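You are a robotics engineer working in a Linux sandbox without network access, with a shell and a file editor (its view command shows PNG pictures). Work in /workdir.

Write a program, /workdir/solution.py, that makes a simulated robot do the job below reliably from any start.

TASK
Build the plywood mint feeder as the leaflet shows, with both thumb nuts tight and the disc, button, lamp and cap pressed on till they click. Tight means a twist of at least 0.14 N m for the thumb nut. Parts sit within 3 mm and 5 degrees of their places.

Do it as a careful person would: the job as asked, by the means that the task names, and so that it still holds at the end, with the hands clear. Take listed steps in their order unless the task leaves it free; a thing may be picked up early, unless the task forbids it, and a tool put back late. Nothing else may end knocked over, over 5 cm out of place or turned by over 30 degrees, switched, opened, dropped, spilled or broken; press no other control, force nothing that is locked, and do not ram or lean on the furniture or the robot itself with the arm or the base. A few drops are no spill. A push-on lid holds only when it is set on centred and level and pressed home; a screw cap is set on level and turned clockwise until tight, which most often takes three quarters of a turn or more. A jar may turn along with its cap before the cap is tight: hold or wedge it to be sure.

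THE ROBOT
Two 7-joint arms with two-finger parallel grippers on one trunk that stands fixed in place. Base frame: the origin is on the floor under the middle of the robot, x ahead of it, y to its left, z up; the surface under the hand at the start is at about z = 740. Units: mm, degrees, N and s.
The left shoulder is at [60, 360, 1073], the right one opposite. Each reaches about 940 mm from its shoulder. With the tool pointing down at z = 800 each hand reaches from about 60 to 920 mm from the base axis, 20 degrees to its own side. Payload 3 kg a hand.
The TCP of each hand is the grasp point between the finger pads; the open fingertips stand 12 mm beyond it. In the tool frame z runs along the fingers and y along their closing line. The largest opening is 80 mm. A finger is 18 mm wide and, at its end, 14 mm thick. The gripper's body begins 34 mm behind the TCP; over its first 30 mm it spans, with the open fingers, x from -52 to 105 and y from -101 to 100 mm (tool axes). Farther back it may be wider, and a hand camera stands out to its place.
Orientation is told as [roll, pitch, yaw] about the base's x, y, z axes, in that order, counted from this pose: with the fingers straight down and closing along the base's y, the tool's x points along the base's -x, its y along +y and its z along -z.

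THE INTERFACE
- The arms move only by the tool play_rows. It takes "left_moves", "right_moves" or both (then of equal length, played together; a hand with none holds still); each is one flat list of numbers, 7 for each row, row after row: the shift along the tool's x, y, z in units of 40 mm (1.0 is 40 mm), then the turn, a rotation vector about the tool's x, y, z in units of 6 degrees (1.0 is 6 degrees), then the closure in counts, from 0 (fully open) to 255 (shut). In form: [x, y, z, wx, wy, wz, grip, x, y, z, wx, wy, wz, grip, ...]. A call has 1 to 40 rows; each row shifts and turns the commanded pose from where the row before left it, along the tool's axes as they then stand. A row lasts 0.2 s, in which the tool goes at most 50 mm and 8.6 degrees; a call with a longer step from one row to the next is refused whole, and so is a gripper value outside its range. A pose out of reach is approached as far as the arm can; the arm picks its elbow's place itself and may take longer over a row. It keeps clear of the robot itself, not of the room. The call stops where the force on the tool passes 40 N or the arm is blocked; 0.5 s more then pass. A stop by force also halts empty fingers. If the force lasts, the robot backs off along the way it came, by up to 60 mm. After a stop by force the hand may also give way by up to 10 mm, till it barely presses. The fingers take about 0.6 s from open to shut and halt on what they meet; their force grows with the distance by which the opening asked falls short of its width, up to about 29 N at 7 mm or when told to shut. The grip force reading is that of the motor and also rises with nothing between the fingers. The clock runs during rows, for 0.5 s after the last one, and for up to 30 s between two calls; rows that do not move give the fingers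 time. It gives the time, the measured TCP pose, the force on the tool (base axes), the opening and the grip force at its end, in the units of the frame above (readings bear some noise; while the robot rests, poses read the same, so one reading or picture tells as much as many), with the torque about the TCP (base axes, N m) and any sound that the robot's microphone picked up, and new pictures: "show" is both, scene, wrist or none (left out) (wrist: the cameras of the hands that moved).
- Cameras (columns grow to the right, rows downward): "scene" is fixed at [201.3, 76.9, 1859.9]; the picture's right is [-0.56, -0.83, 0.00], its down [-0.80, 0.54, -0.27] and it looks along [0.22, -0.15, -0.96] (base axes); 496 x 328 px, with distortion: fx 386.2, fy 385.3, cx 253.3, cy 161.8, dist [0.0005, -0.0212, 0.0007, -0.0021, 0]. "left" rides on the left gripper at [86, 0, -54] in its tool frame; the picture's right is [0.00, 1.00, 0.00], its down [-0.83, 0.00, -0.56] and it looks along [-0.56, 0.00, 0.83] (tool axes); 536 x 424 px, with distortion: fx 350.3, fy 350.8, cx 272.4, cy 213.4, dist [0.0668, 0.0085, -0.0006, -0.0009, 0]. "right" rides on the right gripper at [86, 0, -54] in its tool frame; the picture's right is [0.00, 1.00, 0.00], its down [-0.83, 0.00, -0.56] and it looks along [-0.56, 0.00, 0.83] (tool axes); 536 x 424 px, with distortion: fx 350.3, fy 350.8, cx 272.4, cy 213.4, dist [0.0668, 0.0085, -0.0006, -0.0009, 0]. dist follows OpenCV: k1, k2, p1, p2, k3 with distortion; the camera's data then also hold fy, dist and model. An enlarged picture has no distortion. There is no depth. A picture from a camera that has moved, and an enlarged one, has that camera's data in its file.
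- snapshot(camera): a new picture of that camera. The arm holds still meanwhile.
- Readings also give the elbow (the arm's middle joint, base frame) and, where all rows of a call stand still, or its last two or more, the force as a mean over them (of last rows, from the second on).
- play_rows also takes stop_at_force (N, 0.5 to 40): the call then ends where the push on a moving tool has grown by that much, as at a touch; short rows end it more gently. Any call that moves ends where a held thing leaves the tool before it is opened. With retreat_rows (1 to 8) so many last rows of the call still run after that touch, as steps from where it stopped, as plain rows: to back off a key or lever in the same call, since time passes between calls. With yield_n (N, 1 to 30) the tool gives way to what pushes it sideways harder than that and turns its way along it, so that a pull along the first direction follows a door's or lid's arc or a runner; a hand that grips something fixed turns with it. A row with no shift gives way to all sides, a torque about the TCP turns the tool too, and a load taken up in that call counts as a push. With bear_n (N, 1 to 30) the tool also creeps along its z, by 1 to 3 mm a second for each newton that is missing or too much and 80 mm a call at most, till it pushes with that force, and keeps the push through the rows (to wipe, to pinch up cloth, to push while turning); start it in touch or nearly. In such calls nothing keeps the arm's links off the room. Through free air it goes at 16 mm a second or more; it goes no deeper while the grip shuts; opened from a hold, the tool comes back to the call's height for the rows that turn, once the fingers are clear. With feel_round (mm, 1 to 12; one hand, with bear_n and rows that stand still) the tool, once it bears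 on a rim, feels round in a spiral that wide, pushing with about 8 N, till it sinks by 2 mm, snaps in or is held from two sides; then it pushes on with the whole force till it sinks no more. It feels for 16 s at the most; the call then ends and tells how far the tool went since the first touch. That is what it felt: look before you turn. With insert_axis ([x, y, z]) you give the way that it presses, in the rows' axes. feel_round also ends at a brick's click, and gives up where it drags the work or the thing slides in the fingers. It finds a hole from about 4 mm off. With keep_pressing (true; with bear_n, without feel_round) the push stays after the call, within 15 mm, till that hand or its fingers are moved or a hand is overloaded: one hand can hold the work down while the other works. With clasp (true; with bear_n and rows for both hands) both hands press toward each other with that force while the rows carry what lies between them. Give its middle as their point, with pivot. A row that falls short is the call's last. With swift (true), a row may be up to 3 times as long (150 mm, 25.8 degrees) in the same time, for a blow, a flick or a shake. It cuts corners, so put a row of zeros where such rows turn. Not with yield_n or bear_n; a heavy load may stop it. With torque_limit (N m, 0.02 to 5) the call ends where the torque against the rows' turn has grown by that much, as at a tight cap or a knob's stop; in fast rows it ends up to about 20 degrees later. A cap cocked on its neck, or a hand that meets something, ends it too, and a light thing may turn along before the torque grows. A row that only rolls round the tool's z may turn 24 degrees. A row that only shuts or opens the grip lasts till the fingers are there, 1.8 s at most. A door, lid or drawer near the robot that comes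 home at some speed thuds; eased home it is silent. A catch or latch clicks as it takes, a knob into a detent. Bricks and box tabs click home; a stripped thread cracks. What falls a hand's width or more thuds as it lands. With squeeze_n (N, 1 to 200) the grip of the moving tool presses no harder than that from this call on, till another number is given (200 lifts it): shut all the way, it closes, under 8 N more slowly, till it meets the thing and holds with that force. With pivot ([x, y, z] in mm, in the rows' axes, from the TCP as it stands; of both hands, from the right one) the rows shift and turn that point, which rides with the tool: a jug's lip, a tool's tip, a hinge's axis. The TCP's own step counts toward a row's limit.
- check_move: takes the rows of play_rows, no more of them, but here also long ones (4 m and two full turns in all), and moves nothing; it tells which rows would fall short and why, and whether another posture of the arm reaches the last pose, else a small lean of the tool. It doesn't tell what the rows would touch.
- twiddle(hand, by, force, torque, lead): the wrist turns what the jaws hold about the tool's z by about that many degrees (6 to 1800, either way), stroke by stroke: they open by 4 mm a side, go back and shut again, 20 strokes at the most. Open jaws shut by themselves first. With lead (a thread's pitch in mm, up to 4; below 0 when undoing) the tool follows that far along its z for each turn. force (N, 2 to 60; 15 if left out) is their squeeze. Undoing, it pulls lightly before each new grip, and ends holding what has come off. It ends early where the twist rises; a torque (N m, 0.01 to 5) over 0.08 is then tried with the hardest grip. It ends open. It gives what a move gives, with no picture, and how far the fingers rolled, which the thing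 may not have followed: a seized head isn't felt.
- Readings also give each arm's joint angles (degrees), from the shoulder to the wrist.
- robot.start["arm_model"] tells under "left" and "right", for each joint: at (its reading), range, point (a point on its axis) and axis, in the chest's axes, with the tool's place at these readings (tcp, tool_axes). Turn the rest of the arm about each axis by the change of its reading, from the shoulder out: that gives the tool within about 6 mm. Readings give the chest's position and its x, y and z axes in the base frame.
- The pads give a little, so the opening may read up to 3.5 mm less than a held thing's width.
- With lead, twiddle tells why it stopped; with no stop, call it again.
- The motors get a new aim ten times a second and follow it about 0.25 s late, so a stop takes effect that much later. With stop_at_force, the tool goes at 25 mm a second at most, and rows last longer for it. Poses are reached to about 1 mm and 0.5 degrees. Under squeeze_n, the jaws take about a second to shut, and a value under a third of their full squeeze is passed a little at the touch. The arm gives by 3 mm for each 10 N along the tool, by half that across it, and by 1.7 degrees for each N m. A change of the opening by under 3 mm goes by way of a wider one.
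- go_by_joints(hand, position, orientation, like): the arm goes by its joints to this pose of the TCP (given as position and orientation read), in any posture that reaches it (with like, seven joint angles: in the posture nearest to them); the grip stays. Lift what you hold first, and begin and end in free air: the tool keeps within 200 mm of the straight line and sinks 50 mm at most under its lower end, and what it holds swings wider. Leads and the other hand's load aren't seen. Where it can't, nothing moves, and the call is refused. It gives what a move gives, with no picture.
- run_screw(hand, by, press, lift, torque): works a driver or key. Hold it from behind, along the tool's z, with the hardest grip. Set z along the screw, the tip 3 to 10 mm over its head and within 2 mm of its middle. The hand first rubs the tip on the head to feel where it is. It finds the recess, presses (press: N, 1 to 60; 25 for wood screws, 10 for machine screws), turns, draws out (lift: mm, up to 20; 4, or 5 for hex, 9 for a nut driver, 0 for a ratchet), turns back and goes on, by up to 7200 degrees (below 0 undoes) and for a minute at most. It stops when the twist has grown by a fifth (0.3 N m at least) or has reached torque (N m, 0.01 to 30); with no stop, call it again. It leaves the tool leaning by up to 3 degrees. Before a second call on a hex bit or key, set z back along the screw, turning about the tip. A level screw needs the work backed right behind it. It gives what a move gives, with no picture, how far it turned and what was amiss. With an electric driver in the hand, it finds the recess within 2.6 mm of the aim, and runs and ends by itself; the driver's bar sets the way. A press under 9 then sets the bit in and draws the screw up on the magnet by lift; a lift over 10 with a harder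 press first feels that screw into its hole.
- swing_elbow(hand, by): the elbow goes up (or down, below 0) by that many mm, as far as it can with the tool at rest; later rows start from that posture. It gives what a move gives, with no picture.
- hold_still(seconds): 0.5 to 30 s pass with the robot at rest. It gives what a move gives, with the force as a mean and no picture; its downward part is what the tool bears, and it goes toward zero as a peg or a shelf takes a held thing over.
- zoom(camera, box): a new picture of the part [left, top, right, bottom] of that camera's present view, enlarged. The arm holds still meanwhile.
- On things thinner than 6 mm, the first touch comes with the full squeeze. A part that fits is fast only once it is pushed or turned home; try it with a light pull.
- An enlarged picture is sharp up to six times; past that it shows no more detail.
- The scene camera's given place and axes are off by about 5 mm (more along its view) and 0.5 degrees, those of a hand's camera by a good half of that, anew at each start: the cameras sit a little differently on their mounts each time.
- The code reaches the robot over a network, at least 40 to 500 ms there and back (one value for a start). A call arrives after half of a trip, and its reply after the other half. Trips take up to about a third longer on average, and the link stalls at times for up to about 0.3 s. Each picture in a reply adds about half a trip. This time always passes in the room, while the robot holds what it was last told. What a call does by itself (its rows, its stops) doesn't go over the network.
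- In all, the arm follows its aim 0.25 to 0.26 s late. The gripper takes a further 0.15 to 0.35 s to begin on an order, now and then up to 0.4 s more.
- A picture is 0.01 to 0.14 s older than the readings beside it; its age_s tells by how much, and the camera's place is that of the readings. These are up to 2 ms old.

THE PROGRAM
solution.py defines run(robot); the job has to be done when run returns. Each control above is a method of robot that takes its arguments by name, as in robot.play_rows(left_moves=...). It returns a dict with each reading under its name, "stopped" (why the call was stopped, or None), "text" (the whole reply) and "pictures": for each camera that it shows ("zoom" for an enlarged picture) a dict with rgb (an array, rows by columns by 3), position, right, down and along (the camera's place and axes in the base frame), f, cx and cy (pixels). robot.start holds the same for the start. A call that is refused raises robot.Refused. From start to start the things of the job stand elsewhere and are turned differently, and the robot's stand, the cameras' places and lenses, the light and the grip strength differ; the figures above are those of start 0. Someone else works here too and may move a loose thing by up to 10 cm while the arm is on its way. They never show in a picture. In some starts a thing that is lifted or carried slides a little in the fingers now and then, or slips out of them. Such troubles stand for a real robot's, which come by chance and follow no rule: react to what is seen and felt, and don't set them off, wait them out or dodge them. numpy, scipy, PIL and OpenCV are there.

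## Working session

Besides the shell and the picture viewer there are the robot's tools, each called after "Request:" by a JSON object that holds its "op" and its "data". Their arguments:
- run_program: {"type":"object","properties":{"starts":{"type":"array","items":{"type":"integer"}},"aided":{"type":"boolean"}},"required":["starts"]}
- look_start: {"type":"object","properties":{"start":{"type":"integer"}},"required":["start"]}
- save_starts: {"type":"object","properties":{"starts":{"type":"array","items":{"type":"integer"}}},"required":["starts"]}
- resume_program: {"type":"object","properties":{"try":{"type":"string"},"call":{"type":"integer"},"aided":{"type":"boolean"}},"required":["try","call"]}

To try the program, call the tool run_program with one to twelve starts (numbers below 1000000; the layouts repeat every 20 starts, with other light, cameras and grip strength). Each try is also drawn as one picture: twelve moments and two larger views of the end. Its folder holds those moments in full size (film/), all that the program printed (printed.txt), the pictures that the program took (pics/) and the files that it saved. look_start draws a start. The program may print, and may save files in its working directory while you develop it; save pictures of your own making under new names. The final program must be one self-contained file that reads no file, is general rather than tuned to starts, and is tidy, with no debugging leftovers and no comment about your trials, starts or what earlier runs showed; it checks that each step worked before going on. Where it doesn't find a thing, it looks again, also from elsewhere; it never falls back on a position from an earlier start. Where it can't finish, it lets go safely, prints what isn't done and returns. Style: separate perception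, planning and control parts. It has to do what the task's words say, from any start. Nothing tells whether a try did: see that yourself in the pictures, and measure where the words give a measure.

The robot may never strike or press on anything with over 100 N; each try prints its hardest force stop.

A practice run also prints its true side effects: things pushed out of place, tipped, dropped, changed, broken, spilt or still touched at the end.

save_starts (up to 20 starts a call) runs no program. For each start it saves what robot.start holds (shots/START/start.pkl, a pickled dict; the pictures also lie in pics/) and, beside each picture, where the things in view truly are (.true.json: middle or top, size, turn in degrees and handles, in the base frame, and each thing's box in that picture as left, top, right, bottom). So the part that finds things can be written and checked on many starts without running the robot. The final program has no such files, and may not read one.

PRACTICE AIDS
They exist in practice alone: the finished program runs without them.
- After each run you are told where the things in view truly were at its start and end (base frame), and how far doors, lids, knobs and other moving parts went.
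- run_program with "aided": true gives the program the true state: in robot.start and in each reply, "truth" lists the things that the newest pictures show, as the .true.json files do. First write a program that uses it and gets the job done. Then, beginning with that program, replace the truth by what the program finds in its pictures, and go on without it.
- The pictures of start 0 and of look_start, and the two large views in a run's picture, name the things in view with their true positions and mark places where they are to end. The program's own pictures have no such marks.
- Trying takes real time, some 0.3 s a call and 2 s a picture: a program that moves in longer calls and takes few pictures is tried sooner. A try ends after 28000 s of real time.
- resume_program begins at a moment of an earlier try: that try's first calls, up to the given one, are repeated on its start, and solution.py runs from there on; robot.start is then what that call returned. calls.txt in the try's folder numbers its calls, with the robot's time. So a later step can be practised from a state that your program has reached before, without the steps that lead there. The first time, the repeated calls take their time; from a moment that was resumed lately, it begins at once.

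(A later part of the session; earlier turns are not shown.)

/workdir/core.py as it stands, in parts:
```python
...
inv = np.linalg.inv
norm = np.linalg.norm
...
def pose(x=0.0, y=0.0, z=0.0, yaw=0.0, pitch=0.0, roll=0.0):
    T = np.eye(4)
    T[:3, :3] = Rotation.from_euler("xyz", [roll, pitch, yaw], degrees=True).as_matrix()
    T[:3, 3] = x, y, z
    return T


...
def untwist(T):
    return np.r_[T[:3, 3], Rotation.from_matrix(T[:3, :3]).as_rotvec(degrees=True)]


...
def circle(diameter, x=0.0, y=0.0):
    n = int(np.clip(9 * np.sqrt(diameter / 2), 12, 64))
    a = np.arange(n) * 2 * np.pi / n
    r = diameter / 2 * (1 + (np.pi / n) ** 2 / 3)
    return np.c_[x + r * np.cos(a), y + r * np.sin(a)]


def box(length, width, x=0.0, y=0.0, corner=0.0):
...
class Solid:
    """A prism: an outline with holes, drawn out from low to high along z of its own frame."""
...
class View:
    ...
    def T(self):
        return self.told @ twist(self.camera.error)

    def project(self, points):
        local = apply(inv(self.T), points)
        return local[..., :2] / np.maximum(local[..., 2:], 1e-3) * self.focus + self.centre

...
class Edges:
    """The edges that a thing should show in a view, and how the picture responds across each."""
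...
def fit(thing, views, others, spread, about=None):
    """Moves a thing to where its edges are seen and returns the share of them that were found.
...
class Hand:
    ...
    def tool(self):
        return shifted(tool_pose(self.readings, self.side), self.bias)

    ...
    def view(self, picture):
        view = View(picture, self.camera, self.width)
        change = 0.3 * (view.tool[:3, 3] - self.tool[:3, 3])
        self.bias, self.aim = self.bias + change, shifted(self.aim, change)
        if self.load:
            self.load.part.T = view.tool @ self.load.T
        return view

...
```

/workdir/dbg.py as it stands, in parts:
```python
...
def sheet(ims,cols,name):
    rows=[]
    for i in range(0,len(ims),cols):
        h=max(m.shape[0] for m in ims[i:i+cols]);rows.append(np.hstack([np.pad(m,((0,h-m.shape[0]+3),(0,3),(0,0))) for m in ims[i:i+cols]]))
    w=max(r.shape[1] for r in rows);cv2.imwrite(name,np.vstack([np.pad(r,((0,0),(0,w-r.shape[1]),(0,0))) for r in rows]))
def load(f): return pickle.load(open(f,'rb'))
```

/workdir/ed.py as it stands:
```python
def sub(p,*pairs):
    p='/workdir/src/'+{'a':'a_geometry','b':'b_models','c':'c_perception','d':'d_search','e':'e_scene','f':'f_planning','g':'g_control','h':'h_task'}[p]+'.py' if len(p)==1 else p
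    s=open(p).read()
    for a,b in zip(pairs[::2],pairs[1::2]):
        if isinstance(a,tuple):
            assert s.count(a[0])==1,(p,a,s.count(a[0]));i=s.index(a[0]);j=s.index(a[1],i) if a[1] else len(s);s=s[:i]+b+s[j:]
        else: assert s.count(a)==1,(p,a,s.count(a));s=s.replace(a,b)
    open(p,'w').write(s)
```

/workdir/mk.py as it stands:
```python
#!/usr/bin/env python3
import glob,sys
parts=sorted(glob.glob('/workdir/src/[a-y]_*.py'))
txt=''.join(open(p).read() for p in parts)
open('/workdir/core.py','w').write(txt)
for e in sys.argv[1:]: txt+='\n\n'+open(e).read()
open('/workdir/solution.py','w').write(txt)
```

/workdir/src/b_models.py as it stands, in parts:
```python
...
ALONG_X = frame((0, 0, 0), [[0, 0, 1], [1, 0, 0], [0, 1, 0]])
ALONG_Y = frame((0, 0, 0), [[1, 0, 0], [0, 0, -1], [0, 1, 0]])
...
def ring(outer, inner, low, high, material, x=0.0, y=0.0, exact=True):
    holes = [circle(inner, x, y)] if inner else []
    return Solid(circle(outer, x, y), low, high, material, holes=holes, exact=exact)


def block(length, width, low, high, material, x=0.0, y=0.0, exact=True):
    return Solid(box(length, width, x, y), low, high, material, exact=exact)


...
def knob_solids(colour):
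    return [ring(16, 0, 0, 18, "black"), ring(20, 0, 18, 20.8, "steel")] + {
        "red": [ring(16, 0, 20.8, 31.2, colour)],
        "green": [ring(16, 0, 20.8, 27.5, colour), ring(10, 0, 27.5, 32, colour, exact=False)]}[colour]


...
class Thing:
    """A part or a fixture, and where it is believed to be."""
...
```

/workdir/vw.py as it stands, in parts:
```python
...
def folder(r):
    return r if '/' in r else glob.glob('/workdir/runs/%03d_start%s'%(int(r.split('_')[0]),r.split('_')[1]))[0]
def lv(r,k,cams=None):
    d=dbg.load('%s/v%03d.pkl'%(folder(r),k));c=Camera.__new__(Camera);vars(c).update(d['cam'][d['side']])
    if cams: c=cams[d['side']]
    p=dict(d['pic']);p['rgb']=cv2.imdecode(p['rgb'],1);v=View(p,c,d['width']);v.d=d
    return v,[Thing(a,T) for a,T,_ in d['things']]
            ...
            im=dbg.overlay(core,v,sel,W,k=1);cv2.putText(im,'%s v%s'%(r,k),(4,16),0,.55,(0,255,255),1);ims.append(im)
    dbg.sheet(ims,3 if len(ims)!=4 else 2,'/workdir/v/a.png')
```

```bash
cd /workdir && python3 - <<'E'
from ed import sub
sub('b', ('def knob_solids(colour):','def riser_solids'), '''def knob_solids(colour):
    return [ring(13.5, 0, 0, 1.3, "black", exact=False), ring(15.6, 0, 1.3, 18, "black"),
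            ring(19.6, 0, 18, 20.9, "steel")] + {
        "red": [ring(15.8, 0, 20.9, 31.2, colour)],
        "green": [ring(15.8, 0, 20.9, 27.5, colour), ring(10, 0, 27.5, 32, colour, exact=False)]}[colour]


''')
E
python3 mk.py dev.py; cat > t25.py <<'E'
from vw import *
import re
np.set_printoptions(precision=1,suppress=True,linewidth=200)
kinds=sys.argv[1].split(',') if sys.argv[1]!='all' else None
for r in sys.argv[2:]:
    L=open(folder(r)+'/log.txt').read()
    for m in re.finditer(r'= sight_held\((\w+)\((\S+) (\S+) (\S+) y(\S+) t(\S+)\), view(\d+), (\w+)\)',L):
        kind=m[1]
        if m[8]!='False' or kinds and kind not in kinds: continue
        v,W=lv(r,int(m[7]));t=min([t for t in W if t.kind==kind],key=lambda t:norm(t.middle-v.tool[:3,3]));T0=t.T;o=[x for x in W if x is not t]
        out=''
        for sp in (1, 0.4, 1, 0.5, 1.2, 1), (1,.4,4,.5,1.2,1):
            s=Thing(kind,T0);q=fit(s,[v],o,sp,v.tool);out+='  %.2f %s'%(q,untwist(inv(v.tool)@s.T@inv(T0)@v.tool))
        print(r,m[7],kind,out)
E
timeout 550 python3 t25.py all 20_40 20_47 | cut -c1-150
```

```text
20_40 41 dish   0.82 [-1.   0.4 -0.   0.3  0.3 -0. ]  0.82 [-1.   0.4 -0.   0.3  0.3 -0.1]
20_40 46 battery   0.83 [-0.6  0.7 -0.8 -0.1  3.   0.1]  0.87 [-2.   0.3  0.4 -0.3  2.1 -0.2]
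20_40 50 board   0.67 [-0.   0.3 -0.4  0.3  0.1  0. ]  0.66 [ 0.   0.2 -0.4  0.3  0.1  0. ]
20_40 54 wall   0.92 [-0.3  0.3  0.1  0.2  0.   0. ]  0.93 [-0.3  0.3  0.1  0.2  0.1  0. ]
20_40 58 wall   0.97 [-0.4  0.3 -0.   0.3  0.4  0.1]  0.97 [-0.3  0.3 -0.   0.3  0.4  0.1]
20_40 62 brace   0.97 [-1.1  0.2  0.2  0.2 -0.9  0.1]  0.98 [-1.2  0.3  0.2  0.2 -0.9  0.1]
20_40 66 brace   0.95 [-1.3 -0.1 -0.9 -0.3  0.1 -0. ]  0.95 [-1.2 -0.1 -1.2 -0.3 -0.1 -0.1]
20_40 70 plate   0.97 [-0.2  0.3  0.5 -0.1 -0.2  0. ]  0.96 [-0.2  0.3  0.5 -0.1 -0.2  0. ]
20_40 74 servo   0.81 [-0.1  0.2 -0.1  1.1 -0.6 -0.7]  0.79 [ 0.   0.2 -0.3  1.2 -0.6 -0.6]
20_40 78 deck   0.95 [ 0.  -0.  -0.3  0.2 -0.2  0.4]  0.95 [ 0.  -0.  -0.3  0.2 -0.2  0.4]
20_40 82 button   0.88 [ 0.7 -0.1 -0.6  0.9 -0.9 -0.1]  0.88 [ 0.7 -0.  -0.7  0.9 -0.9 -0.1]
20_40 86 lamp   0.84 [ 0.6  0.3  0.6  0.3 -0.6 -0. ]  0.84 [ 0.5  0.3  0.7  0.3 -0.5  0.1]
20_40 90 disc   0.80 [-0.3  0.3 -0.1 -0.2 -0.  -0.1]  0.80 [-0.3  0.3 -0.1 -0.2  0.  -0.1]
20_40 94 spacer   0.97 [-0.6  0.4 -1.   0.1 -0.4  0. ]  0.97 [-0.6  0.4 -1.1  0.1 -0.5 -0. ]
20_40 98 spacer   0.91 [-0.4  0.   0.6 -1.3  1.  -0.2]  0.94 [-0.4 -0.   0.6 -1.4  1.  -0.2]
20_40 102 bridge   0.98 [-0.1  0.9  0.3 -0.2  0.1  0. ]  0.98 [-0.1  0.9  0.3 -0.2  0.1  0. ]
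20_40 107 nut   0.97 [ 0.5 -0.  -0.4  0.   0.2  0.2]  0.97 [ 0.5 -0.  -0.4  0.   0.2  0.1]
20_40 111 nut   0.96 [ 0.1 -0.1 -0.4 -0.2  0.3  0.4]  0.96 [ 0.2 -0.1 -0.4 -0.2  0.3  0.4]
20_40 115 tube   0.89 [-0.2 -0.1  0.5  0.2 -0.7 -0. ]  0.90 [-0.2 -0.1  0.6  0.2 -0.7  0. ]
20_40 119 cap   0.97 [-0.3  0.4 -0.9  0.2 -1.1 -0.1]  0.97 [-0.3  0.4 -0.9  0.2 -1.1 -0.1]
20_47 22 nut   0.94 [ 0.   0.4  1.4 -0.1  0.7  0.2]  0.93 [ 0.   0.4  1.4 -0.1  0.5  0.2]
20_47 39 dish   0.83 [-0.1  0.1  0.5 -0.1  0.2  0. ]  0.83 [-0.1  0.1  0.5 -0.1  0.2  0. ]
20_47 43 battery   0.69 [-1.7  0.2  0.9 -0.1 -0.6  0.2]  0.68 [-1.6  0.2  0.8 -0.1 -0.6  0.2]
20_47 47 board   0.76 [ 0.3  0.1 -0.1  0.1 -0.  -0.1]  0.76 [ 0.3  0.1 -0.1  0.1 -0.  -0.1]
20_47 51 wall   0.99 [-0.4  0.2  0.4 -0.2  0.4  0. ]  0.99 [-0.4  0.2  0.4 -0.2  0.4  0. ]
20_47 55 wall   1.00 [-0.4  0.2 -0.5 -0.2  0.2 -0. ]  1.00 [-0.4  0.2 -0.6 -0.2  0.1 -0. ]
20_47 59 brace   0.98 [-1.   0.1 -1.4  0.1  0.4  0.3]  0.98 [-0.7  0.1 -1.9  0.1 -0.   0.3]
20_47 63 brace   0.97 [-1.5  0.1 -0.9 -0.2 -0.5  0.3]  0.98 [-1.3  0.1 -1.2 -0.2 -0.7  0.3]
20_47 67 plate   0.98 [ 0.   0.   0.4 -0.  -0.1 -0.3]  0.98 [ 0.   0.   0.4 -0.  -0.1 -0.3]
20_47 71 servo   0.70 [-0.2 -0.1  0.2 -0.5  0.2  0.6]  0.79 [-1.1 -0.2  0.7 -0.2  0.   0.8]
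20_47 75 deck   0.95 [-0.2  0.3 -0.7  0.2 -0.2  0.7]  0.94 [-0.2  0.3 -0.7  0.3 -0.3  0.7]
20_47 79 button   0.85 [ 0.1  0.4 -0.3  0.1 -0.5 -0.2]  0.85 [ 0.1  0.4 -0.3  0.1 -0.5 -0.2]
20_47 83 lamp   0.73 [ 1.1  0.3  0.3  0.3 -2.  -0.1]  0.74 [ 1.   0.3  0.3  0.3 -2.  -0.1]
20_47 87 disc   0.91 [-0.3  0.1  0.   0.2 -0.4 -0.2]  0.90 [-0.3  0.1  0.   0.2 -0.4 -0.2]
20_47 91 spacer   0.99 [-0.   0.3 -0.8  0.2 -0.5  0.1]  0.99 [-0.1  0.3 -0.8  0.1 -0.4  0.1]
20_47 96 spacer   0.94 [-0.8  0.1 -0.7 -1.4  0.8  0. ]  0.95 [-0.7  0.  -0.7 -1.5  0.7 -0. ]
20_47 100 bridge   0.98 [ 0.2  0.6  0.3 -0.1 -0.2 -0. ]  0.98 [ 0.2  0.6  0.3 -0.1 -0.2 -0. ]
20_47 104 nut   0.90 [ 0.2  0.3 -0.4 -0.3  0.3  0.4]  0.89 [ 0.2  0.3 -0.4 -0.3  0.4  0.4]
20_47 108 nut   0.86 [-0.1  0.4 -0.1 -0.   0.1  0.2]  0.85 [-0.2  0.4 -0.  -0.1  0.2  0.3]
20_47 112 tube   0.89 [ 0.2  0.2  0.3  1.  -0.4  0.3]  0.89 [ 0.2  0.2  0.3  1.  -0.4  0.3]
20_47 116 cap   0.97 [-0.1  0.3 -1.3  0.3 -1.4  0. ]  0.97 [-0.1  0.3 -1.3  0.2 -1.4  0. ]
```

```bash
cd /workdir && grep -hE "sight(_held|_fitted)?\(battery" runs/020_*/log.txt | cut -c1-170; cat dbg.py | head -40; python3 vw.py 20_40:46,48:battery 20_47:43,45:battery 20_50:29,31:battery
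```

```text
    = sight(battery(523.8 308.1 740.3 y93.7 t0.0), view44, 110) -> True (524.1 307.9 740.3 y94.1 t0.0) belief-truth [ 0.04 -0.17 -0.43] yaw 0.1 cpu0.3
    = sight(battery(524.1 307.9 740.3 y94.1 t0.0), view45, 110) -> True (523.9 308.4 740.3 y93.5 t0.0) belief-truth [-0.16  0.28 -0.43] yaw -0.5 cpu0.3
    = sight_held(battery(486.6 40.0 801.5 y-93.3 t0.3), view46, False) -> 0.83 (487.0 39.3 802.2 y-93.4 t3.1) belief-truth [ 0.78 -0.8   0.55] yaw -0.4 cpu0.3
  = sight_fitted(battery(486.2 41.2 747.1 y-94.9 t0.0), view48) -> True (485.8 41.5 747.3 y-94.8 t0.0) belief-truth [-1.06 -0.6  -0.43] yaw 0.2 cpu0.1
    = sight(battery(599.9 333.3 739.8 y80.0 t0.0), view26, 110) -> True (599.9 333.5 739.8 y79.7 t0.0) belief-truth [-0.39  0.81 -0.88] yaw -0.3 cpu0.3
    = sight_held(battery(511.3 4.7 801.9 y-91.4 t0.2), view27, False) -> 0.86 (509.8 4.6 802.2 y-91.5 t1.5) belief-truth [-0.36 -0.43 -0.49] yaw -0.5 cpu0.2
  = sight_fitted(battery(512.8 5.3 746.7 y-91.8 t0.0), view29) -> True (511.4 5.6 746.8 y-91.8 t0.0) belief-truth [-1.53  0.54 -0.88] yaw 0.2 cpu0.1
    = sight(battery(481.3 418.5 740.6 y126.9 t0.0), view42, 110) -> True (481.1 419.1 740.6 y126.7 t0.0) belief-truth [-0.84 -0.84 -0.12] yaw -0.3 cpu0.3
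    = sight_held(battery(429.3 65.4 802.3 y-88.5 t0.3), view43, False) -> 0.69 (431.2 65.7 801.4 y-88.7 t0.4) belief-truth [ 2.18  0.71 -1.31] yaw -0.7 cpu0.7
  = sight_fitted(battery(428.9 65.3 747.4 y-88.2 t0.0), view45) -> True (427.4 64.7 747.6 y-88.2 t0.0) belief-truth [ 0.41 -0.27 -0.12] yaw -0.2 cpu0.1
    = sight(battery(764.3 315.8 739.8 y-119.7 t0.0), view31, 110) -> True (764.0 316.2 739.8 y-120.2 t0.0) belief-truth [ 1.73 -0.53 -0.94] yaw -0.2 cpu0.3
    = sight_held(battery(635.0 46.4 801.3 y-95.5 t0.2), view32, False) -> 0.68 (636.7 46.9 799.9 y-95.4 t0.7) belief-truth [ 1.74 -0.2  -1.84] yaw -0.4 cpu0.6
  = sight_fitted(battery(633.7 50.1 746.6 y-95.2 t0.0), view34) -> False (630.6 50.0 746.8 y-95.7 t0.0) belief-truth [ 0.72 -0.18 -0.94] yaw 0.3 cpu0.1
  = sight_fitted(battery(630.0 50.0 747.2 y-95.7 t0.0), view35) -> True (630.2 50.0 746.8 y-95.6 t0.0) belief-truth [ 0.37 -0.12 -0.94] yaw 0.4 cpu0.1
import numpy as np,cv2,pickle
np.set_printoptions(precision=2,suppress=True,linewidth=200)
def overlay(S,view,things,others=(),k=1,gain=1.3,crop=None):
    im=np.clip(view.raw*view.camera.gain*gain,0,255).astype(np.uint8)[:,:,::-1].copy()
    im=cv2.resize(im,None,fx=k,fy=k,interpolation=cv2.INTER_CUBIC);al=[]
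    for t in things:
        e=S.Edges(view,t,[o for o in [*things,*others] if o is not t],1.)
        if not len(e.points): continue
        seen,ok=e.nearest(np.zeros(len(e.points)),np.maximum(.3*e.scale,1.5));al.append(e.pixels)
        for p,o in zip(e.pixels,ok): cv2.circle(im,tuple(int(v) for v in np.rint(((p+.5)*k-.5)*16)),8,(0,255,0) if o else (0,0,255),-1,16,4)
    if crop and al:
        a=np.vstack(al)*k;x0,y0=np.maximum(a.min(0)-crop,0).astype(int);x1,y1=(a.max(0)+crop).astype(int);im=im[y0:y1,x0:x1]
    return im
def sheet(ims,cols,name):
    rows=[]
    for i in range(0,len(ims),cols):
        h=max(m.shape[0] for m in ims[i:i+cols]);rows.append(np.hstack([np.pad(m,((0,h-m.shape[0]+3),(0,3),(0,0))) for m in ims[i:i+cols]]))
    w=max(r.shape[1] for r in rows);cv2.imwrite(name,np.vstack([np.pad(r,((0,0),(0,w-r.shape[1]),(0,0))) for r in rows]))
def load(f): return pickle.load(open(f,'rb'))
```

```bash
cd /workdir && cat > t26.py <<'E'
from vw import *
# crops without and with overlay: t26.py kind run:k ...
kind=sys.argv[1];ims=[]
for a in sys.argv[2:]:
    r,k=a.split(':');v,W=lv(r,int(k));t=min([t for t in W if t.kind==kind],key=lambda t:norm(t.middle-v.tool[:3,3]))
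    p=v.project(t.cloud);c=(p.min(0)+p.max(0))/2;h=np.ptp(p,axis=0).max()/2+15;s=330/(2*h)
    im=np.clip(v.raw*v.camera.gain*1.9,0,255).astype(np.uint8)[:,:,::-1]
    M=np.array([[s,0,165-s*c[0]],[0,s,165-s*c[1]]]);im=cv2.warpAffine(im,M,(330,330),flags=cv2.INTER_CUBIC)
    if '+' in os.environ.get('OV',''):
        e=Edges(v,t,[o for o in W if o is not t],1.)
        for q in e.pixels[::2]: cv2.circle(im,tuple(int(x) for x in (M@np.r_[q,1])*16),8,(0,255,0),-1,16,4)
    cv2.putText(im,a,(4,14),0,.45,(0,255,255),1);ims.append(im)
dbg.sheet(ims,4,'/workdir/v/a.png')
E
python3 t26.py battery 20_40:45 20_40:46 20_40:48 20_43:26 20_43:27 20_47:42 20_47:43 20_50:32
```

```text
(no output)
```

View /workdir/v/a.png

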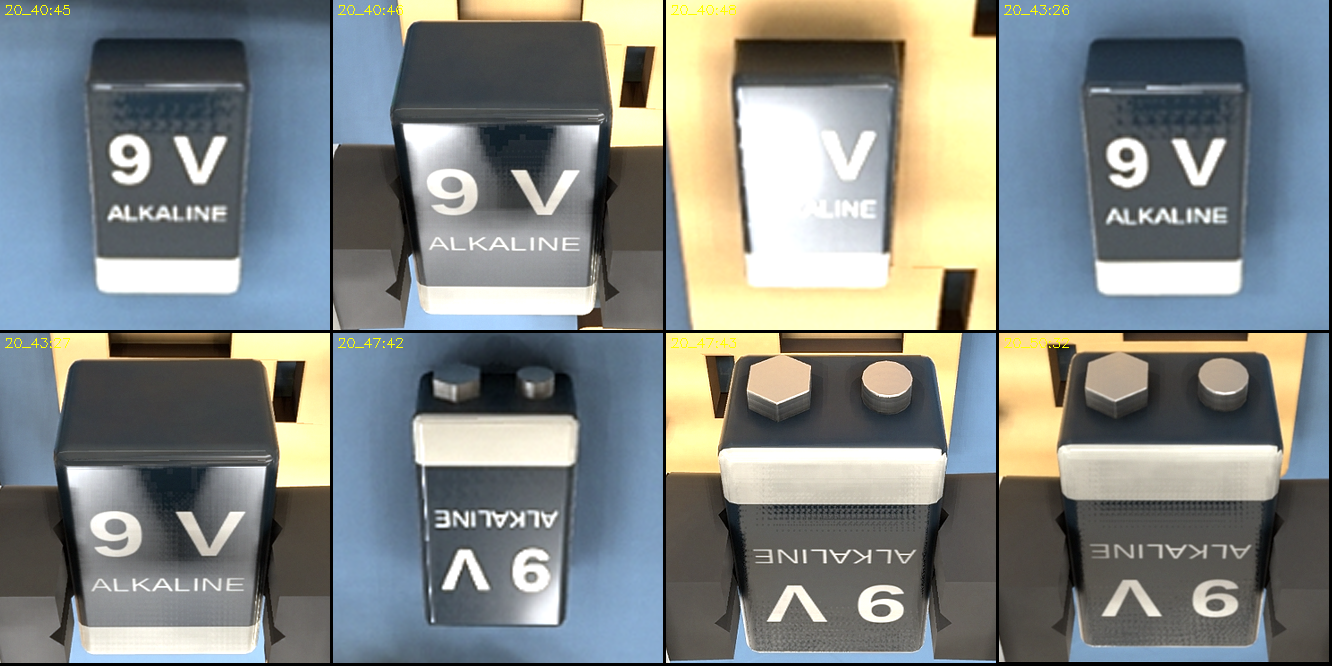

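```bash
cd /workdir && python3 - <<'E'
from ed import sub
sub('b', ('    "battery": [Solid(box(26, 45','    "servo": [block'), '''    "battery": [Solid(box(26.4, 17.4, 0, 8.7, 1.6), -23.7, 20.5, "slate", at=ALONG_Y),
                block(24.4, 8.4, 17.4, 17.5, "white", 0, -16),
                *[Solid(circle(size, x, 8.7), 20.5, 24.2, "steel", at=ALONG_Y) for size, x in ((8, 6.4), (6, -6.4))]],
''')
E
python3 mk.py dev.py; python3 ms.py battery,brace,servo 20_40 20_43 20_47 20_50; python3 t25.py battery 20_40 20_43 20_47 20_50
```

```text
battery q sight 0.52 sight_fitted 0.59 sight_held 0.64
   0 slate low -23.7+1.51  high 20.5+1.05  x0 -13.2+0.25  x1 13.2-0.10  y0 -0.0-0.23  y1 17.4-0.08
   1 white low 17.4+0.29  high 17.5+0.02  x0 -12.2-0.40  x1 12.2+0.33  y0 -20.2-1.38  y1 -11.8-1.05
   2 steel low 20.5+1.05  high 24.2+0.78  D 8.1-0.32
   3 steel low 20.5+1.20  high 24.2+0.68  D 6.0-0.10
brace q sight 0.71 sight_fitted 0.89 sight_held 0.95
   0 wood low -3.0-0.12  high 3.0+0.10  x0 -65.0+1.25  x1 65.0-0.60  y0 0.0-1.42  y1 30.0+1.29
servo q sight 0.90 sight_fitted 0.87 sight_held 0.78
   0 blue low 0.0+0.53  high 37.6-0.37  x0 -19.7+0.16  x1 19.7-0.13  y0 -9.8-0.05  y1 9.8-0.02
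   1 blue low 27.0-0.50  high 29.1+0.13  x0 -26.9+0.52  x1 26.9-0.57  y0 -9.4-0.01  y1 9.4-0.08
   2 blue high 42.0-0.28  D 12.7-0.42
   3 brass low 42.0+0.02  high 52.4-0.48  D 5.6+0.09
20_40 46 battery   0.76 [-1.4  0.4  0.5  0.1  2.6  0.6]  0.84 [-2.2  0.2  1.3 -0.2  1.6 -0.1]
20_43 27 battery   0.76 [-1.9  0.4 -0.1  0.1  2.4  0.1]  0.85 [-3.1 -0.2  1.   0.3  1.   0.7]
20_47 43 battery   0.66 [-1.   0.2  0.1 -0.2 -5.9  0.1]  0.53 [-1.5  0.1  2.  -0.1 -1.7  0.2]
20_50 32 battery   0.42 [ 0.9  0.2  1.1  0.3 -0.8 -0.1]  0.44 [-0.1  0.6  1.8 -0.  -1.3 -0.7]
```

```bash
cd /workdir && python3 - <<'E'
from ed import sub
import json
t=json.load(open('shots/0/pics/000_scene.true.json')) if __import__('os').path.exists('shots/0/pics/000_scene.true.json') else None
for o in (t if isinstance(t,list) else t.get('things',[])): print(o['name'],o.get('size'),end='; ')
sub('b', ('    "battery": [Solid(box(26.4','    "servo": [block'), '''    "battery": [Solid(box(26.1, 17.4, 0, 8.7, 1.6), -23.3, 20.5, "slate", at=ALONG_Y),
                block(25.1, 8.7, 17.4, 17.6, "white", 0, -16.15),
                *[Solid(circle(size, x, 8.7), 20.5, 23.9, "steel", at=ALONG_Y) for size, x in ((7.7, 6.4), (5.9, -6.4))]],
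''', ('    "servo": [block(39.4','    "disc": [plywood'), '''    "servo": [block(39.2, 19.6, 0, 37.3, "blue"), block(52.9, 18.8, 26.6, 29.2, "blue"),
              ring(12.2, 0, 37.3, 41.8, "blue", -10), ring(5.7, 0, 41.8, 52, "brass", -10)],
''')
E
python3 mk.py dev.py; cat > t25.py <<'E'
from vw import *
import re
np.set_printoptions(precision=1,suppress=True,linewidth=200)
kinds=sys.argv[1].split(',') if sys.argv[1]!='all' else None
for r in sys.argv[2:]:
    L=open(folder(r)+'/log.txt').read()
    for m in re.finditer(r'= sight_held\((\w+)\((\S+) (\S+) (\S+) y(\S+) t(\S+)\), view(\d+), (\w+)\)',L):
        kind=m[1]
        if m[8]!='False' or kinds and kind not in kinds: continue
        p=list(re.finditer(r'= sight\(%s.*view(\d+), 110\) -> True \((\S+) (\S+) (\S+) y(\S+) t0.0'%kind,L[:m.start()]))[-1]
        v,W=lv(r,int(p[1]));T1=pose(*map(float,p.groups()[1:]));t=min([t for t in W if t.kind==kind],key=lambda t:norm(t.T-T1));t.T=T1
        q0=fit(t,[v],[x for x in W if x is not t],(2,2,0,0,0,4));D=inv(T1)@t.T
        v,W=lv(r,int(m[7]));t=min([t for t in W if t.kind==kind],key=lambda t:norm(t.middle-v.tool[:3,3]));T0=t.T@D;o=[x for x in W if x is not t]
        out='%.2f %s'%(q0,untwist(D)[[0,1,5]])
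        for sp in (1, 0.4, 1, 0.5, 1.2, 1), (1,.4,4,.5,1.2,1):
            s=Thing(kind,T0);q=fit(s,[v],o,sp,v.tool);out+='  %.2f %s'%(q,untwist(inv(v.tool)@s.T@inv(T0)@v.tool))
        print(r,m[7],kind,out)
E
echo; python3 t25.py battery,servo,brace,button,lamp 20_40 20_43 20_47 20_50; OV=+ python3 t26.py brace 20_40:61 20_40:62 20_40:64 20_40:65 20_40:66 20_47:58 20_47:59 20_47:61
```

```text
feeder base [210.0, 150.0, 22.0]; side wall [6.0, 134.0, 94.0]; cross brace [130.0, 6.0, 30.0]; side wall [6.0, 134.0, 94.0]; cross brace [130.0, 6.0, 30.0]; servo plate [124.0, 42.0, 6.0]; controller board [70.0, 46.0, 12.0]; block battery [26.0, 48.0, 18.0]; catch dish [52.0, 52.0, 20.0]; hopper bridge [40.0, 138.0, 6.0]; feeder deck [180.0, 144.0, 46.0]; servo [54.0, 20.0, 53.0]; spacer [13.0, 13.0, 25.0]; spacer [13.0, 13.0, 25.0]; hopper tube [35.0, 35.0, 85.0]; start button [20.0, 20.0, 32.0]; 
20_40 46 battery 0.61 [-0.   0.2  0.2]  0.73 [-1.8  0.2  1.2  0.   1.7  0.4]  0.73 [-1.8  0.2  1.2  0.1  1.7  0.4]
20_40 62 brace 0.66 [-0.   0.1  0. ]  0.98 [-1.1  0.3  0.2  0.2 -0.9  0.2]  0.97 [-1.2  0.3  0.3  0.2 -0.8  0.1]
20_40 66 brace 0.61 [-1.9  0.2 -0.2]  0.96 [-3.2 -0.2 -1.  -0.3 -0.1 -0.3]  0.93 [-3.  -0.2 -1.5 -0.3 -0.4 -0.3]
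20_40 74 servo 0.96 [ 0.2  0.  -0. ]  0.81 [-0.2  0.3 -0.5  1.2  0.  -0.7]  0.81 [-0.1  0.3 -0.6  1.2 -0.1 -0.7]
20_40 82 button 0.80 [ 0.2 -0.1 -0.5]  0.87 [ 0.9 -0.  -0.7  0.8 -0.9 -0.2]  0.88 [ 0.9 -0.  -0.6  0.8 -0.9 -0.2]
20_40 86 lamp 0.84 [ 0.1 -0.  -0.5]  0.86 [ 0.5  0.4  0.7  0.3 -0.5 -0. ]  0.84 [ 0.4  0.4  0.8  0.3 -0.4  0.1]
20_43 27 battery 0.55 [0.  0.3 0.1]  0.71 [-2.3 -0.   0.4  0.2  0.7  0.3]  0.70 [-2.3 -0.   0.4  0.2  0.7  0.4]
20_43 46 brace 0.80 [-1.1 -0.  -0. ]  0.92 [-2.8  0.1  0.4  0.1 -0.9  0.1]  0.78 [-2.7  0.1  1.1  0.1 -0.3  0.1]
20_43 50 brace 0.70 [-0.1 -0.1  0. ]  0.99 [-0.8  0.1  0.5  0.3 -0.7  0.1]  0.98 [-0.9  0.   1.1  0.3 -0.3  0.1]
20_43 58 servo 0.97 [-0.1 -0.   0. ]  0.81 [-0.6  0.4  0.2  1.3  0.1 -0.5]  0.83 [-0.6  0.4  0.2  1.3  0.1 -0.5]
20_43 66 button 0.79 [ 0.   0.1 -0. ]  0.85 [ 0.4  0.2 -0.5 -2.  -0.7  0.3]  0.85 [ 0.4  0.2 -0.5 -2.  -0.7  0.3]
20_43 71 lamp 0.83 [ 0.   0.  -0.6]  0.85 [ 0.3  0.2  0.1  0.7 -0.4 -0. ]  0.87 [ 0.3  0.2  0.1  0.7 -0.4 -0.1]
20_43 79 lamp 0.83 [ 0.   0.  -0.6]  0.71 [-1.6  0.1  1.4  0.2  2.8  0.3]  0.79 [-3.  -0.   2.7 -0.   3.5  0.2]
20_43 81 lamp 0.80 [ 0.1 -0.   0.6]  0.89 [ 1.1  0.2  0.8  0.9 -0.8 -0.1]  0.88 [ 1.   0.2  0.8  0.9 -0.7 -0.2]
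20_47 43 battery 0.75 [ 0.  -0.9 -0.1]  0.83 [-0.9  0.2 -1.2 -0.2 -5.8  0. ]  0.59 [-1.8  0.1  1.2 -0.1 -1.3  0.2]
20_47 59 brace 0.65 [-0.  0. -0.]  0.98 [-1.   0.1 -1.4  0.1  0.4  0.3]  0.98 [-0.7  0.1 -1.9  0.1 -0.1  0.3]
20_47 63 brace 0.91 [-0.1  0.2 -0.2]  0.98 [-1.5 -0.  -0.9 -0.2 -0.6 -0.2]  0.98 [-1.3 -0.  -1.3 -0.2 -0.7 -0.2]
20_47 71 servo 0.91 [ 0.1  0.  -0. ]  0.81 [-0.6 -0.3  0.1 -0.4  0.   0.9]  0.81 [-0.5 -0.3  0.1 -0.4  0.   1. ]
20_47 79 button 0.78 [ 0.1  0.2 -1.3]  0.85 [ 0.3  0.3 -0.2  0.  -0.5 -0.2]  0.84 [ 0.3  0.3 -0.2 -0.  -0.6 -0.2]
20_47 83 lamp 0.77 [ 0.1 -0.  -0.9]  0.74 [ 0.9  0.2  0.3  0.3 -2.1 -0.2]  0.73 [ 0.9  0.2  0.3  0.3 -2.1 -0.2]
20_50 32 battery 0.57 [-0.  -1.1 -0.1]  0.80 [-0.8  0.8 -0.5  0.2 -6.2 -0.3]  0.53 [-1.9  0.7  2.   0.3 -1.5 -0. ]
20_50 49 brace 0.77 [-0.1  0.  -0. ]  0.89 [-1.9  0.3 -0.1  0.5 -0.6  0.3]  0.93 [-1.9  0.3 -0.3  0.5 -0.7  0.3]
20_50 53 brace 0.70 [-0.2 -0.  -0. ]  0.99 [-2.8  0.3  0.2  0.3 -0.8  0.3]  0.98 [-2.8  0.3  0.4  0.3 -0.7  0.3]
20_50 61 servo 0.93 [-0.1 -0.  -0.1]  0.81 [-0.   0.2  0.1  0.1 -0.9  0.2]  0.82 [-0.1  0.2  0.2  0.2 -0.9  0.2]
20_50 69 button 0.79 [ 0.  -0.2 -0.4]  0.84 [-0.1  0.2  0.6  1.8 -0.8  0.2]  0.84 [-0.1  0.2  0.6  1.8 -0.8  0.2]
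20_50 74 lamp 0.78 [ 0.   0.  -2.4]  0.85 [ 0.2  0.3  0.8  0.4 -0.6  0. ]  0.85 [ 0.1  0.3  0.8  0.4 -0.6  0.1]
```

View /workdir/v/a.png

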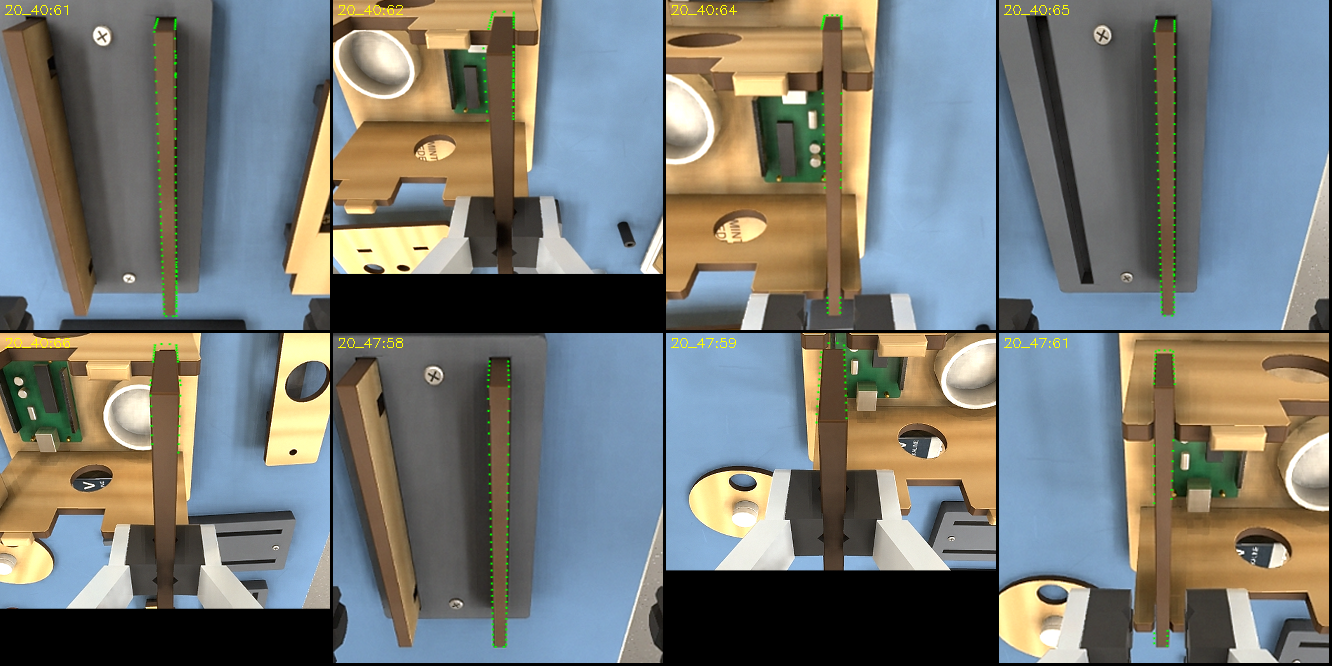

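```bash
cd /workdir && python3 - <<'E'
from ed import sub
sub('b', ('    "battery": [Solid(box(26.1','    "servo": [block'), '''    "battery": battery_solids(),
''', 'def knob_solids(colour):', '''def battery_solids():
    return [Solid(box(26.3, 17.5, 0, 8.75, 1.5), -22.7, 19.3, "slate", at=ALONG_Y),
            Solid(box(45, 17.5, 1.7, 8.75, 1.5), -11.7, 11.7, "slate", at=ALONG_X),
            block(25.1, 8.7, 17.4, 17.6, "white", 0, -16.15),
            *[Solid(circle(size, x, 8.75), 20.8, 24.2, "steel", at=ALONG_Y) for size, x in ((7.7, 6.4), (5.9, -6.4))]]


def knob_solids(colour):''')
E
python3 mk.py dev.py; python3 t25.py battery 20_40 20_43 20_47 20_50; python3 ms.py battery 20_40 20_43 20_47 20_50; cat ins.py | head -20; python3 ins.py 20_40 20_43 20_47 20_50 | grep -E "batt|brace"
```

```text
20_40 46 battery 0.58 [ 0.   0.2 -0. ]  0.75 [-1.6  0.3  1.  -0.   0.8 -0.2]  0.74 [-1.6  0.2  0.9  0.   0.9 -0. ]
20_43 27 battery 0.54 [-0.1  0.3  0.4]  0.75 [-2.3  0.2  0.4  0.1  1.1  0.3]  0.75 [-2.2  0.2  0.3  0.1  1.3  0.4]
20_47 43 battery 0.75 [ 0.  -0.7 -0.1]  0.65 [-2.   0.2  1.  -0.2 -0.2 -0.1]  0.65 [-2.   0.2  1.  -0.2 -0.2 -0.1]
20_50 32 battery 0.53 [-0.2 -1.   0.4]  0.67 [-1.8  0.6  1.4  0.1 -0.1  0.2]  0.64 [-1.7  0.6  1.4  0.1 -0.2  0.2]
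battery q sight 0.65 sight_fitted 0.68 sight_held 0.70
   0 slate low -22.7+0.28  high 19.3+0.24  x0 -13.2+0.05  x1 13.2-0.18
   1 slate low -11.7+0.06  high 11.7-0.10  x0 -20.8-0.93
   2 white low 17.4+0.09  high 17.6-0.12  x0 -12.6-0.29  x1 12.6+0.27  y0 -20.5-0.51  y1 -11.8-0.27
   3 steel low 20.8-0.67  high 24.2-0.05  D 7.7-0.14
   4 steel low 20.8-0.54  high 24.2-0.11  D 5.9+0.11
import sys,re,glob,numpy as np
# one line per insertion: lateral error and gap after each call
def vec(s): return np.array([float(x) for x in s.split()])
for r in sys.argv[1:]:
    print('==',r);L=open(glob.glob('/workdir/runs/%03d_start%s/log.txt'%(int(r.split('_')[0]),r.split('_')[1]))[0]).read().split('\n');kind=None;on=False;q=''
    for l in L:
        l=l.strip();m=re.match(r'= sight_held\((\w+)\(.*-> ([\d.]+) .* t([\d.]+)\)',l)
        if m: kind=m[1];q='q%s t%s'%(m[2][1:],m[3])
        m=re.match(r'tool goal \[(.*)\]',l)
        if m: g=vec(m[1]);s='';on=True
        m=re.match(r'#(\d+) \d+s +([LR])\d+ \[(.*?)\]',l)
        if m and on:
            if not s: s='#'+m[1]+m[2]
            d=vec(m[3])-g;f=re.search(r"force': (\d+)",l)
            s+=' %s%.1f/%.1f%s%s'%('F:' if 'feel_round' in l else '',np.hypot(*d[:2]),d[2],'T'+f[1] if 'TOUCH' in l else '','*' if 'snap' in l else '')
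        if on and re.match(r'[<!] insert',l): print('%-7s'%kind,q,s,'' if 'True' in l else 'FAILED');on=False
battery q.83 t3.1 #84L 0.9/8.6 0.3/7.7T4 0.5/2.6T8 F:2.9/2.0 3.0/1.9T4 3.0/1.7T12 
brace   q.97 t0.7 #144L 0.8/32.7 0.4/2.3T4 0.3/1.1T8 
brace   q.95 t0.3 #160R 1.1/33.6 1.2/-0.2T4 
battery q.86 t1.5 #56L 1.3/6.1 0.9/5.7T4 0.5/7.9 0.5/1.0T4 
brace   q.90 t0.4 #139L 1.2/31.3 1.4/0.2T4 
brace   q.98 t0.9 #153L 1.2/32.5 0.7/0.4T4 
battery q.69 t0.4 #88L 1.0/9.1 0.8/-0.9T4 
brace   q.98 t0.6 #146R 0.4/32.4 0.6/1.5T4 0.5/1.5T8 0.6/1.4T12 
brace   q.97 t0.6 #162R 0.4/32.8 0.5/1.3T4 0.3/1.2T8 
battery q.68 t0.7 #74L 2.7/6.8 1.3/-0.9T4 
brace   q.90 t0.9 #139L 0.5/32.2 0.3/0.2T4 
brace   q.99 t0.8 #153L 0.7/32.8 0.7/1.0T4 
```

```bash
cd /workdir && python3 - <<'E'
import re
L=open('runs/020_start47/log.txt').read().split('\n')
on=False;n=0
for l in L:
    if '> screw' in l: on=True;n+=1
    if on and n==1: print(l.strip()[:200])
    if '< screw' in l: on=False
E
grep -h -B1 "< screw" runs/020_start*/log.txt | grep '#' | cut -c1-260; ls runs/020_start47 | head; cat runs/020_start47/printed.txt | cut -c1-200
```

```text
> screw((375.6 -40.4 869.1 y121.7 t0.0))
#319 764s   R9 [374.5 -40.5 891.6] F[ 0.5  0.1 -0.4] M[ 0.07 -0.07 -0.01] w18.5 j7 86 {'torque_limit': 0.08}
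#320 769s   R15 [375.2 -39.8 888.4] F[ 0.4 -0.1  1.2] M[-0.03  0.04  0.01] w18.8 j7 -165
#321 772s   R11 [374.7 -40.  887.7] F[-0.4  0.2  4.5] M[0.   0.03 0.  ] w18.8 j7 88 {'torque_limit': 0.08}
#322 777s   R15 [375.1 -39.2 887.5] F[-0.7 -0.5  3.5] M[-0.04  0.02  0.02] w19.1 j7 -165
#323 780s   R11 [375.1 -39.9 886.9] F[0.  0.2 0.4] M[ 0.02 -0.01  0.  ] w19.1 j7 88 {'torque_limit': 0.08}
#324 785s   R15 [375.4 -39.7 887.3] F[ 0.4 -0.6  3.7] M[ 0.    0.02 -0.04] w19.1 j7 -166
#325 788s   R11 [374.9 -40.1 886.7] F[-2.6 -0.9  3.6] M[ 0.02 -0.03 -0.02] w19.1 j7 89 {'torque_limit': 0.08}
#326 793s   R15 [375.  -39.8 887. ] F[-0.4 -0.8  2.4] M[-0.02  0.01  0.01] w18.5 j7 -165
#327 795s   R11 [375.3 -40.2 886.4] F[ 0.  -0.3  2.7] M[-0.04 -0.01  0.03] w18.5 j7 90 {'torque_limit': 0.08}
#328 801s   R15 [375.5 -39.2 886.7] F[-2.2 -0.2  2.9] M[ 0.01 -0.02 -0.03] w18.4 j7 -165
#329 804s   R11 [375.2 -39.7 886.2] F[-2.2 -0.5  2. ] M[-0.02  0.02  0.06] w18.4 j7 90 {'torque_limit': 0.08}
#330 809s   R15 [375.6 -40.2 887.1] F[-0.7  0.3  1.8] M[-0.02 -0.01 -0.01] w18.5 j7 -165
#331 812s   R11 [375.6 -39.8 886.6] F[ 0.4 -0.4  1.2] M[-0.1  -0.04  0.  ] w18.5 j7 91 {'torque_limit': 0.08}
#332 816s   R15 [375.5 -39.9 886.7] F[-0.5  0.   0.2] M[ 0.01 -0.03  0.  ] w18.8 j7 -165
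#333 819s   R11 [374.7 -39.6 886.2] F[0.  0.  0.7] M[-0.03  0.    0.05] w18.8 j7 91 {'torque_limit': 0.08}
#334 824s   R15 [375.  -40.1 887.4] F[ 0.1 -0.5  2.5] M[-0.02  0.   -0.03] w18.9 j7 -165
#335 826s   R11 [375.1 -40.5 887.2] F[ 0.  -0.2  0.3] M[0.02 0.07 0.  ] w18.9 j7 -71 {'torque_limit': 0.08} TOUCH
#336 828s   R4 [374.9 -40.5 887.2] F[-0.3 -0.9  0. ] M[ 0.    0.01 -0.03] w18.9 j7 -70
#337 829s   R1 [374.9 -40.3 887.2] F[-0.8  0.8 -1. ] M[-0.03  0.01 -0.02] w18.9 j7 -71 {'stop_at_force': 5} TOUCH
#338 834s   R40 [375.  -39.7 887.2] F[ 0.3 -0.5 -0.2] M[ 0.01 -0.02 -0.03] w18.9 j7 -55 {'torque_limit': 0.2} TOUCH
< screw True
    #334 841s   R40 [421.1 -57.3 886.5] F[1.  0.4 0.2] M[ 0.01  0.04 -0.04] w18.7 j7 2 {'torque_limit': 0.2} TOUCH  
    #371 940s   R40 [534.  -67.6 886.7] F[0.1 0.2 0.7] M[ 0.01  0.   -0.04] w18.8 j7 -20 {'torque_limit': 0.2} TOUCH  
    #338 834s   R40 [375.  -39.7 887.2] F[ 0.3 -0.5 -0.2] M[ 0.01 -0.02 -0.03] w18.9 j7 -55 {'torque_limit': 0.2} TOUCH  
    #375 939s   R40 [489.6 -36.6 887. ] F[-0.8 -0.1  0.8] M[ 0.03 -0.08  0.06] w18.4 j7 -17 {'torque_limit': 0.2} TOUCH  
    #354 877s   R40 [568.4 -46.9 886.8] F[0.1 0.2 0.4] M[-0.01  0.05 -0.02] w18.5 j7 -28 {'torque_limit': 0.2} TOUCH  
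    #413 1026s   R40 [681.7 -58.  886.2] F[ 0.8 -0.3  1.1] M[ 0.01 -0.04  0.01] w18.7 j7 -62 {'torque_limit': 0.2} TOUCH  
calls.txt
film
film.png
inn.pkl
log.txt
pics
printed.txt
solution.py
v001.pkl
v002.pkl
Taking up the dish again: the fingers touch something on their way to the dish.
Taking up the dish again: the dish has left the right hand.
Taking up the spacer again: the fingers touch something on their way to the spacer.
The feeder is built.
calls 411 clock 1019 real 1564 cpu 181
```

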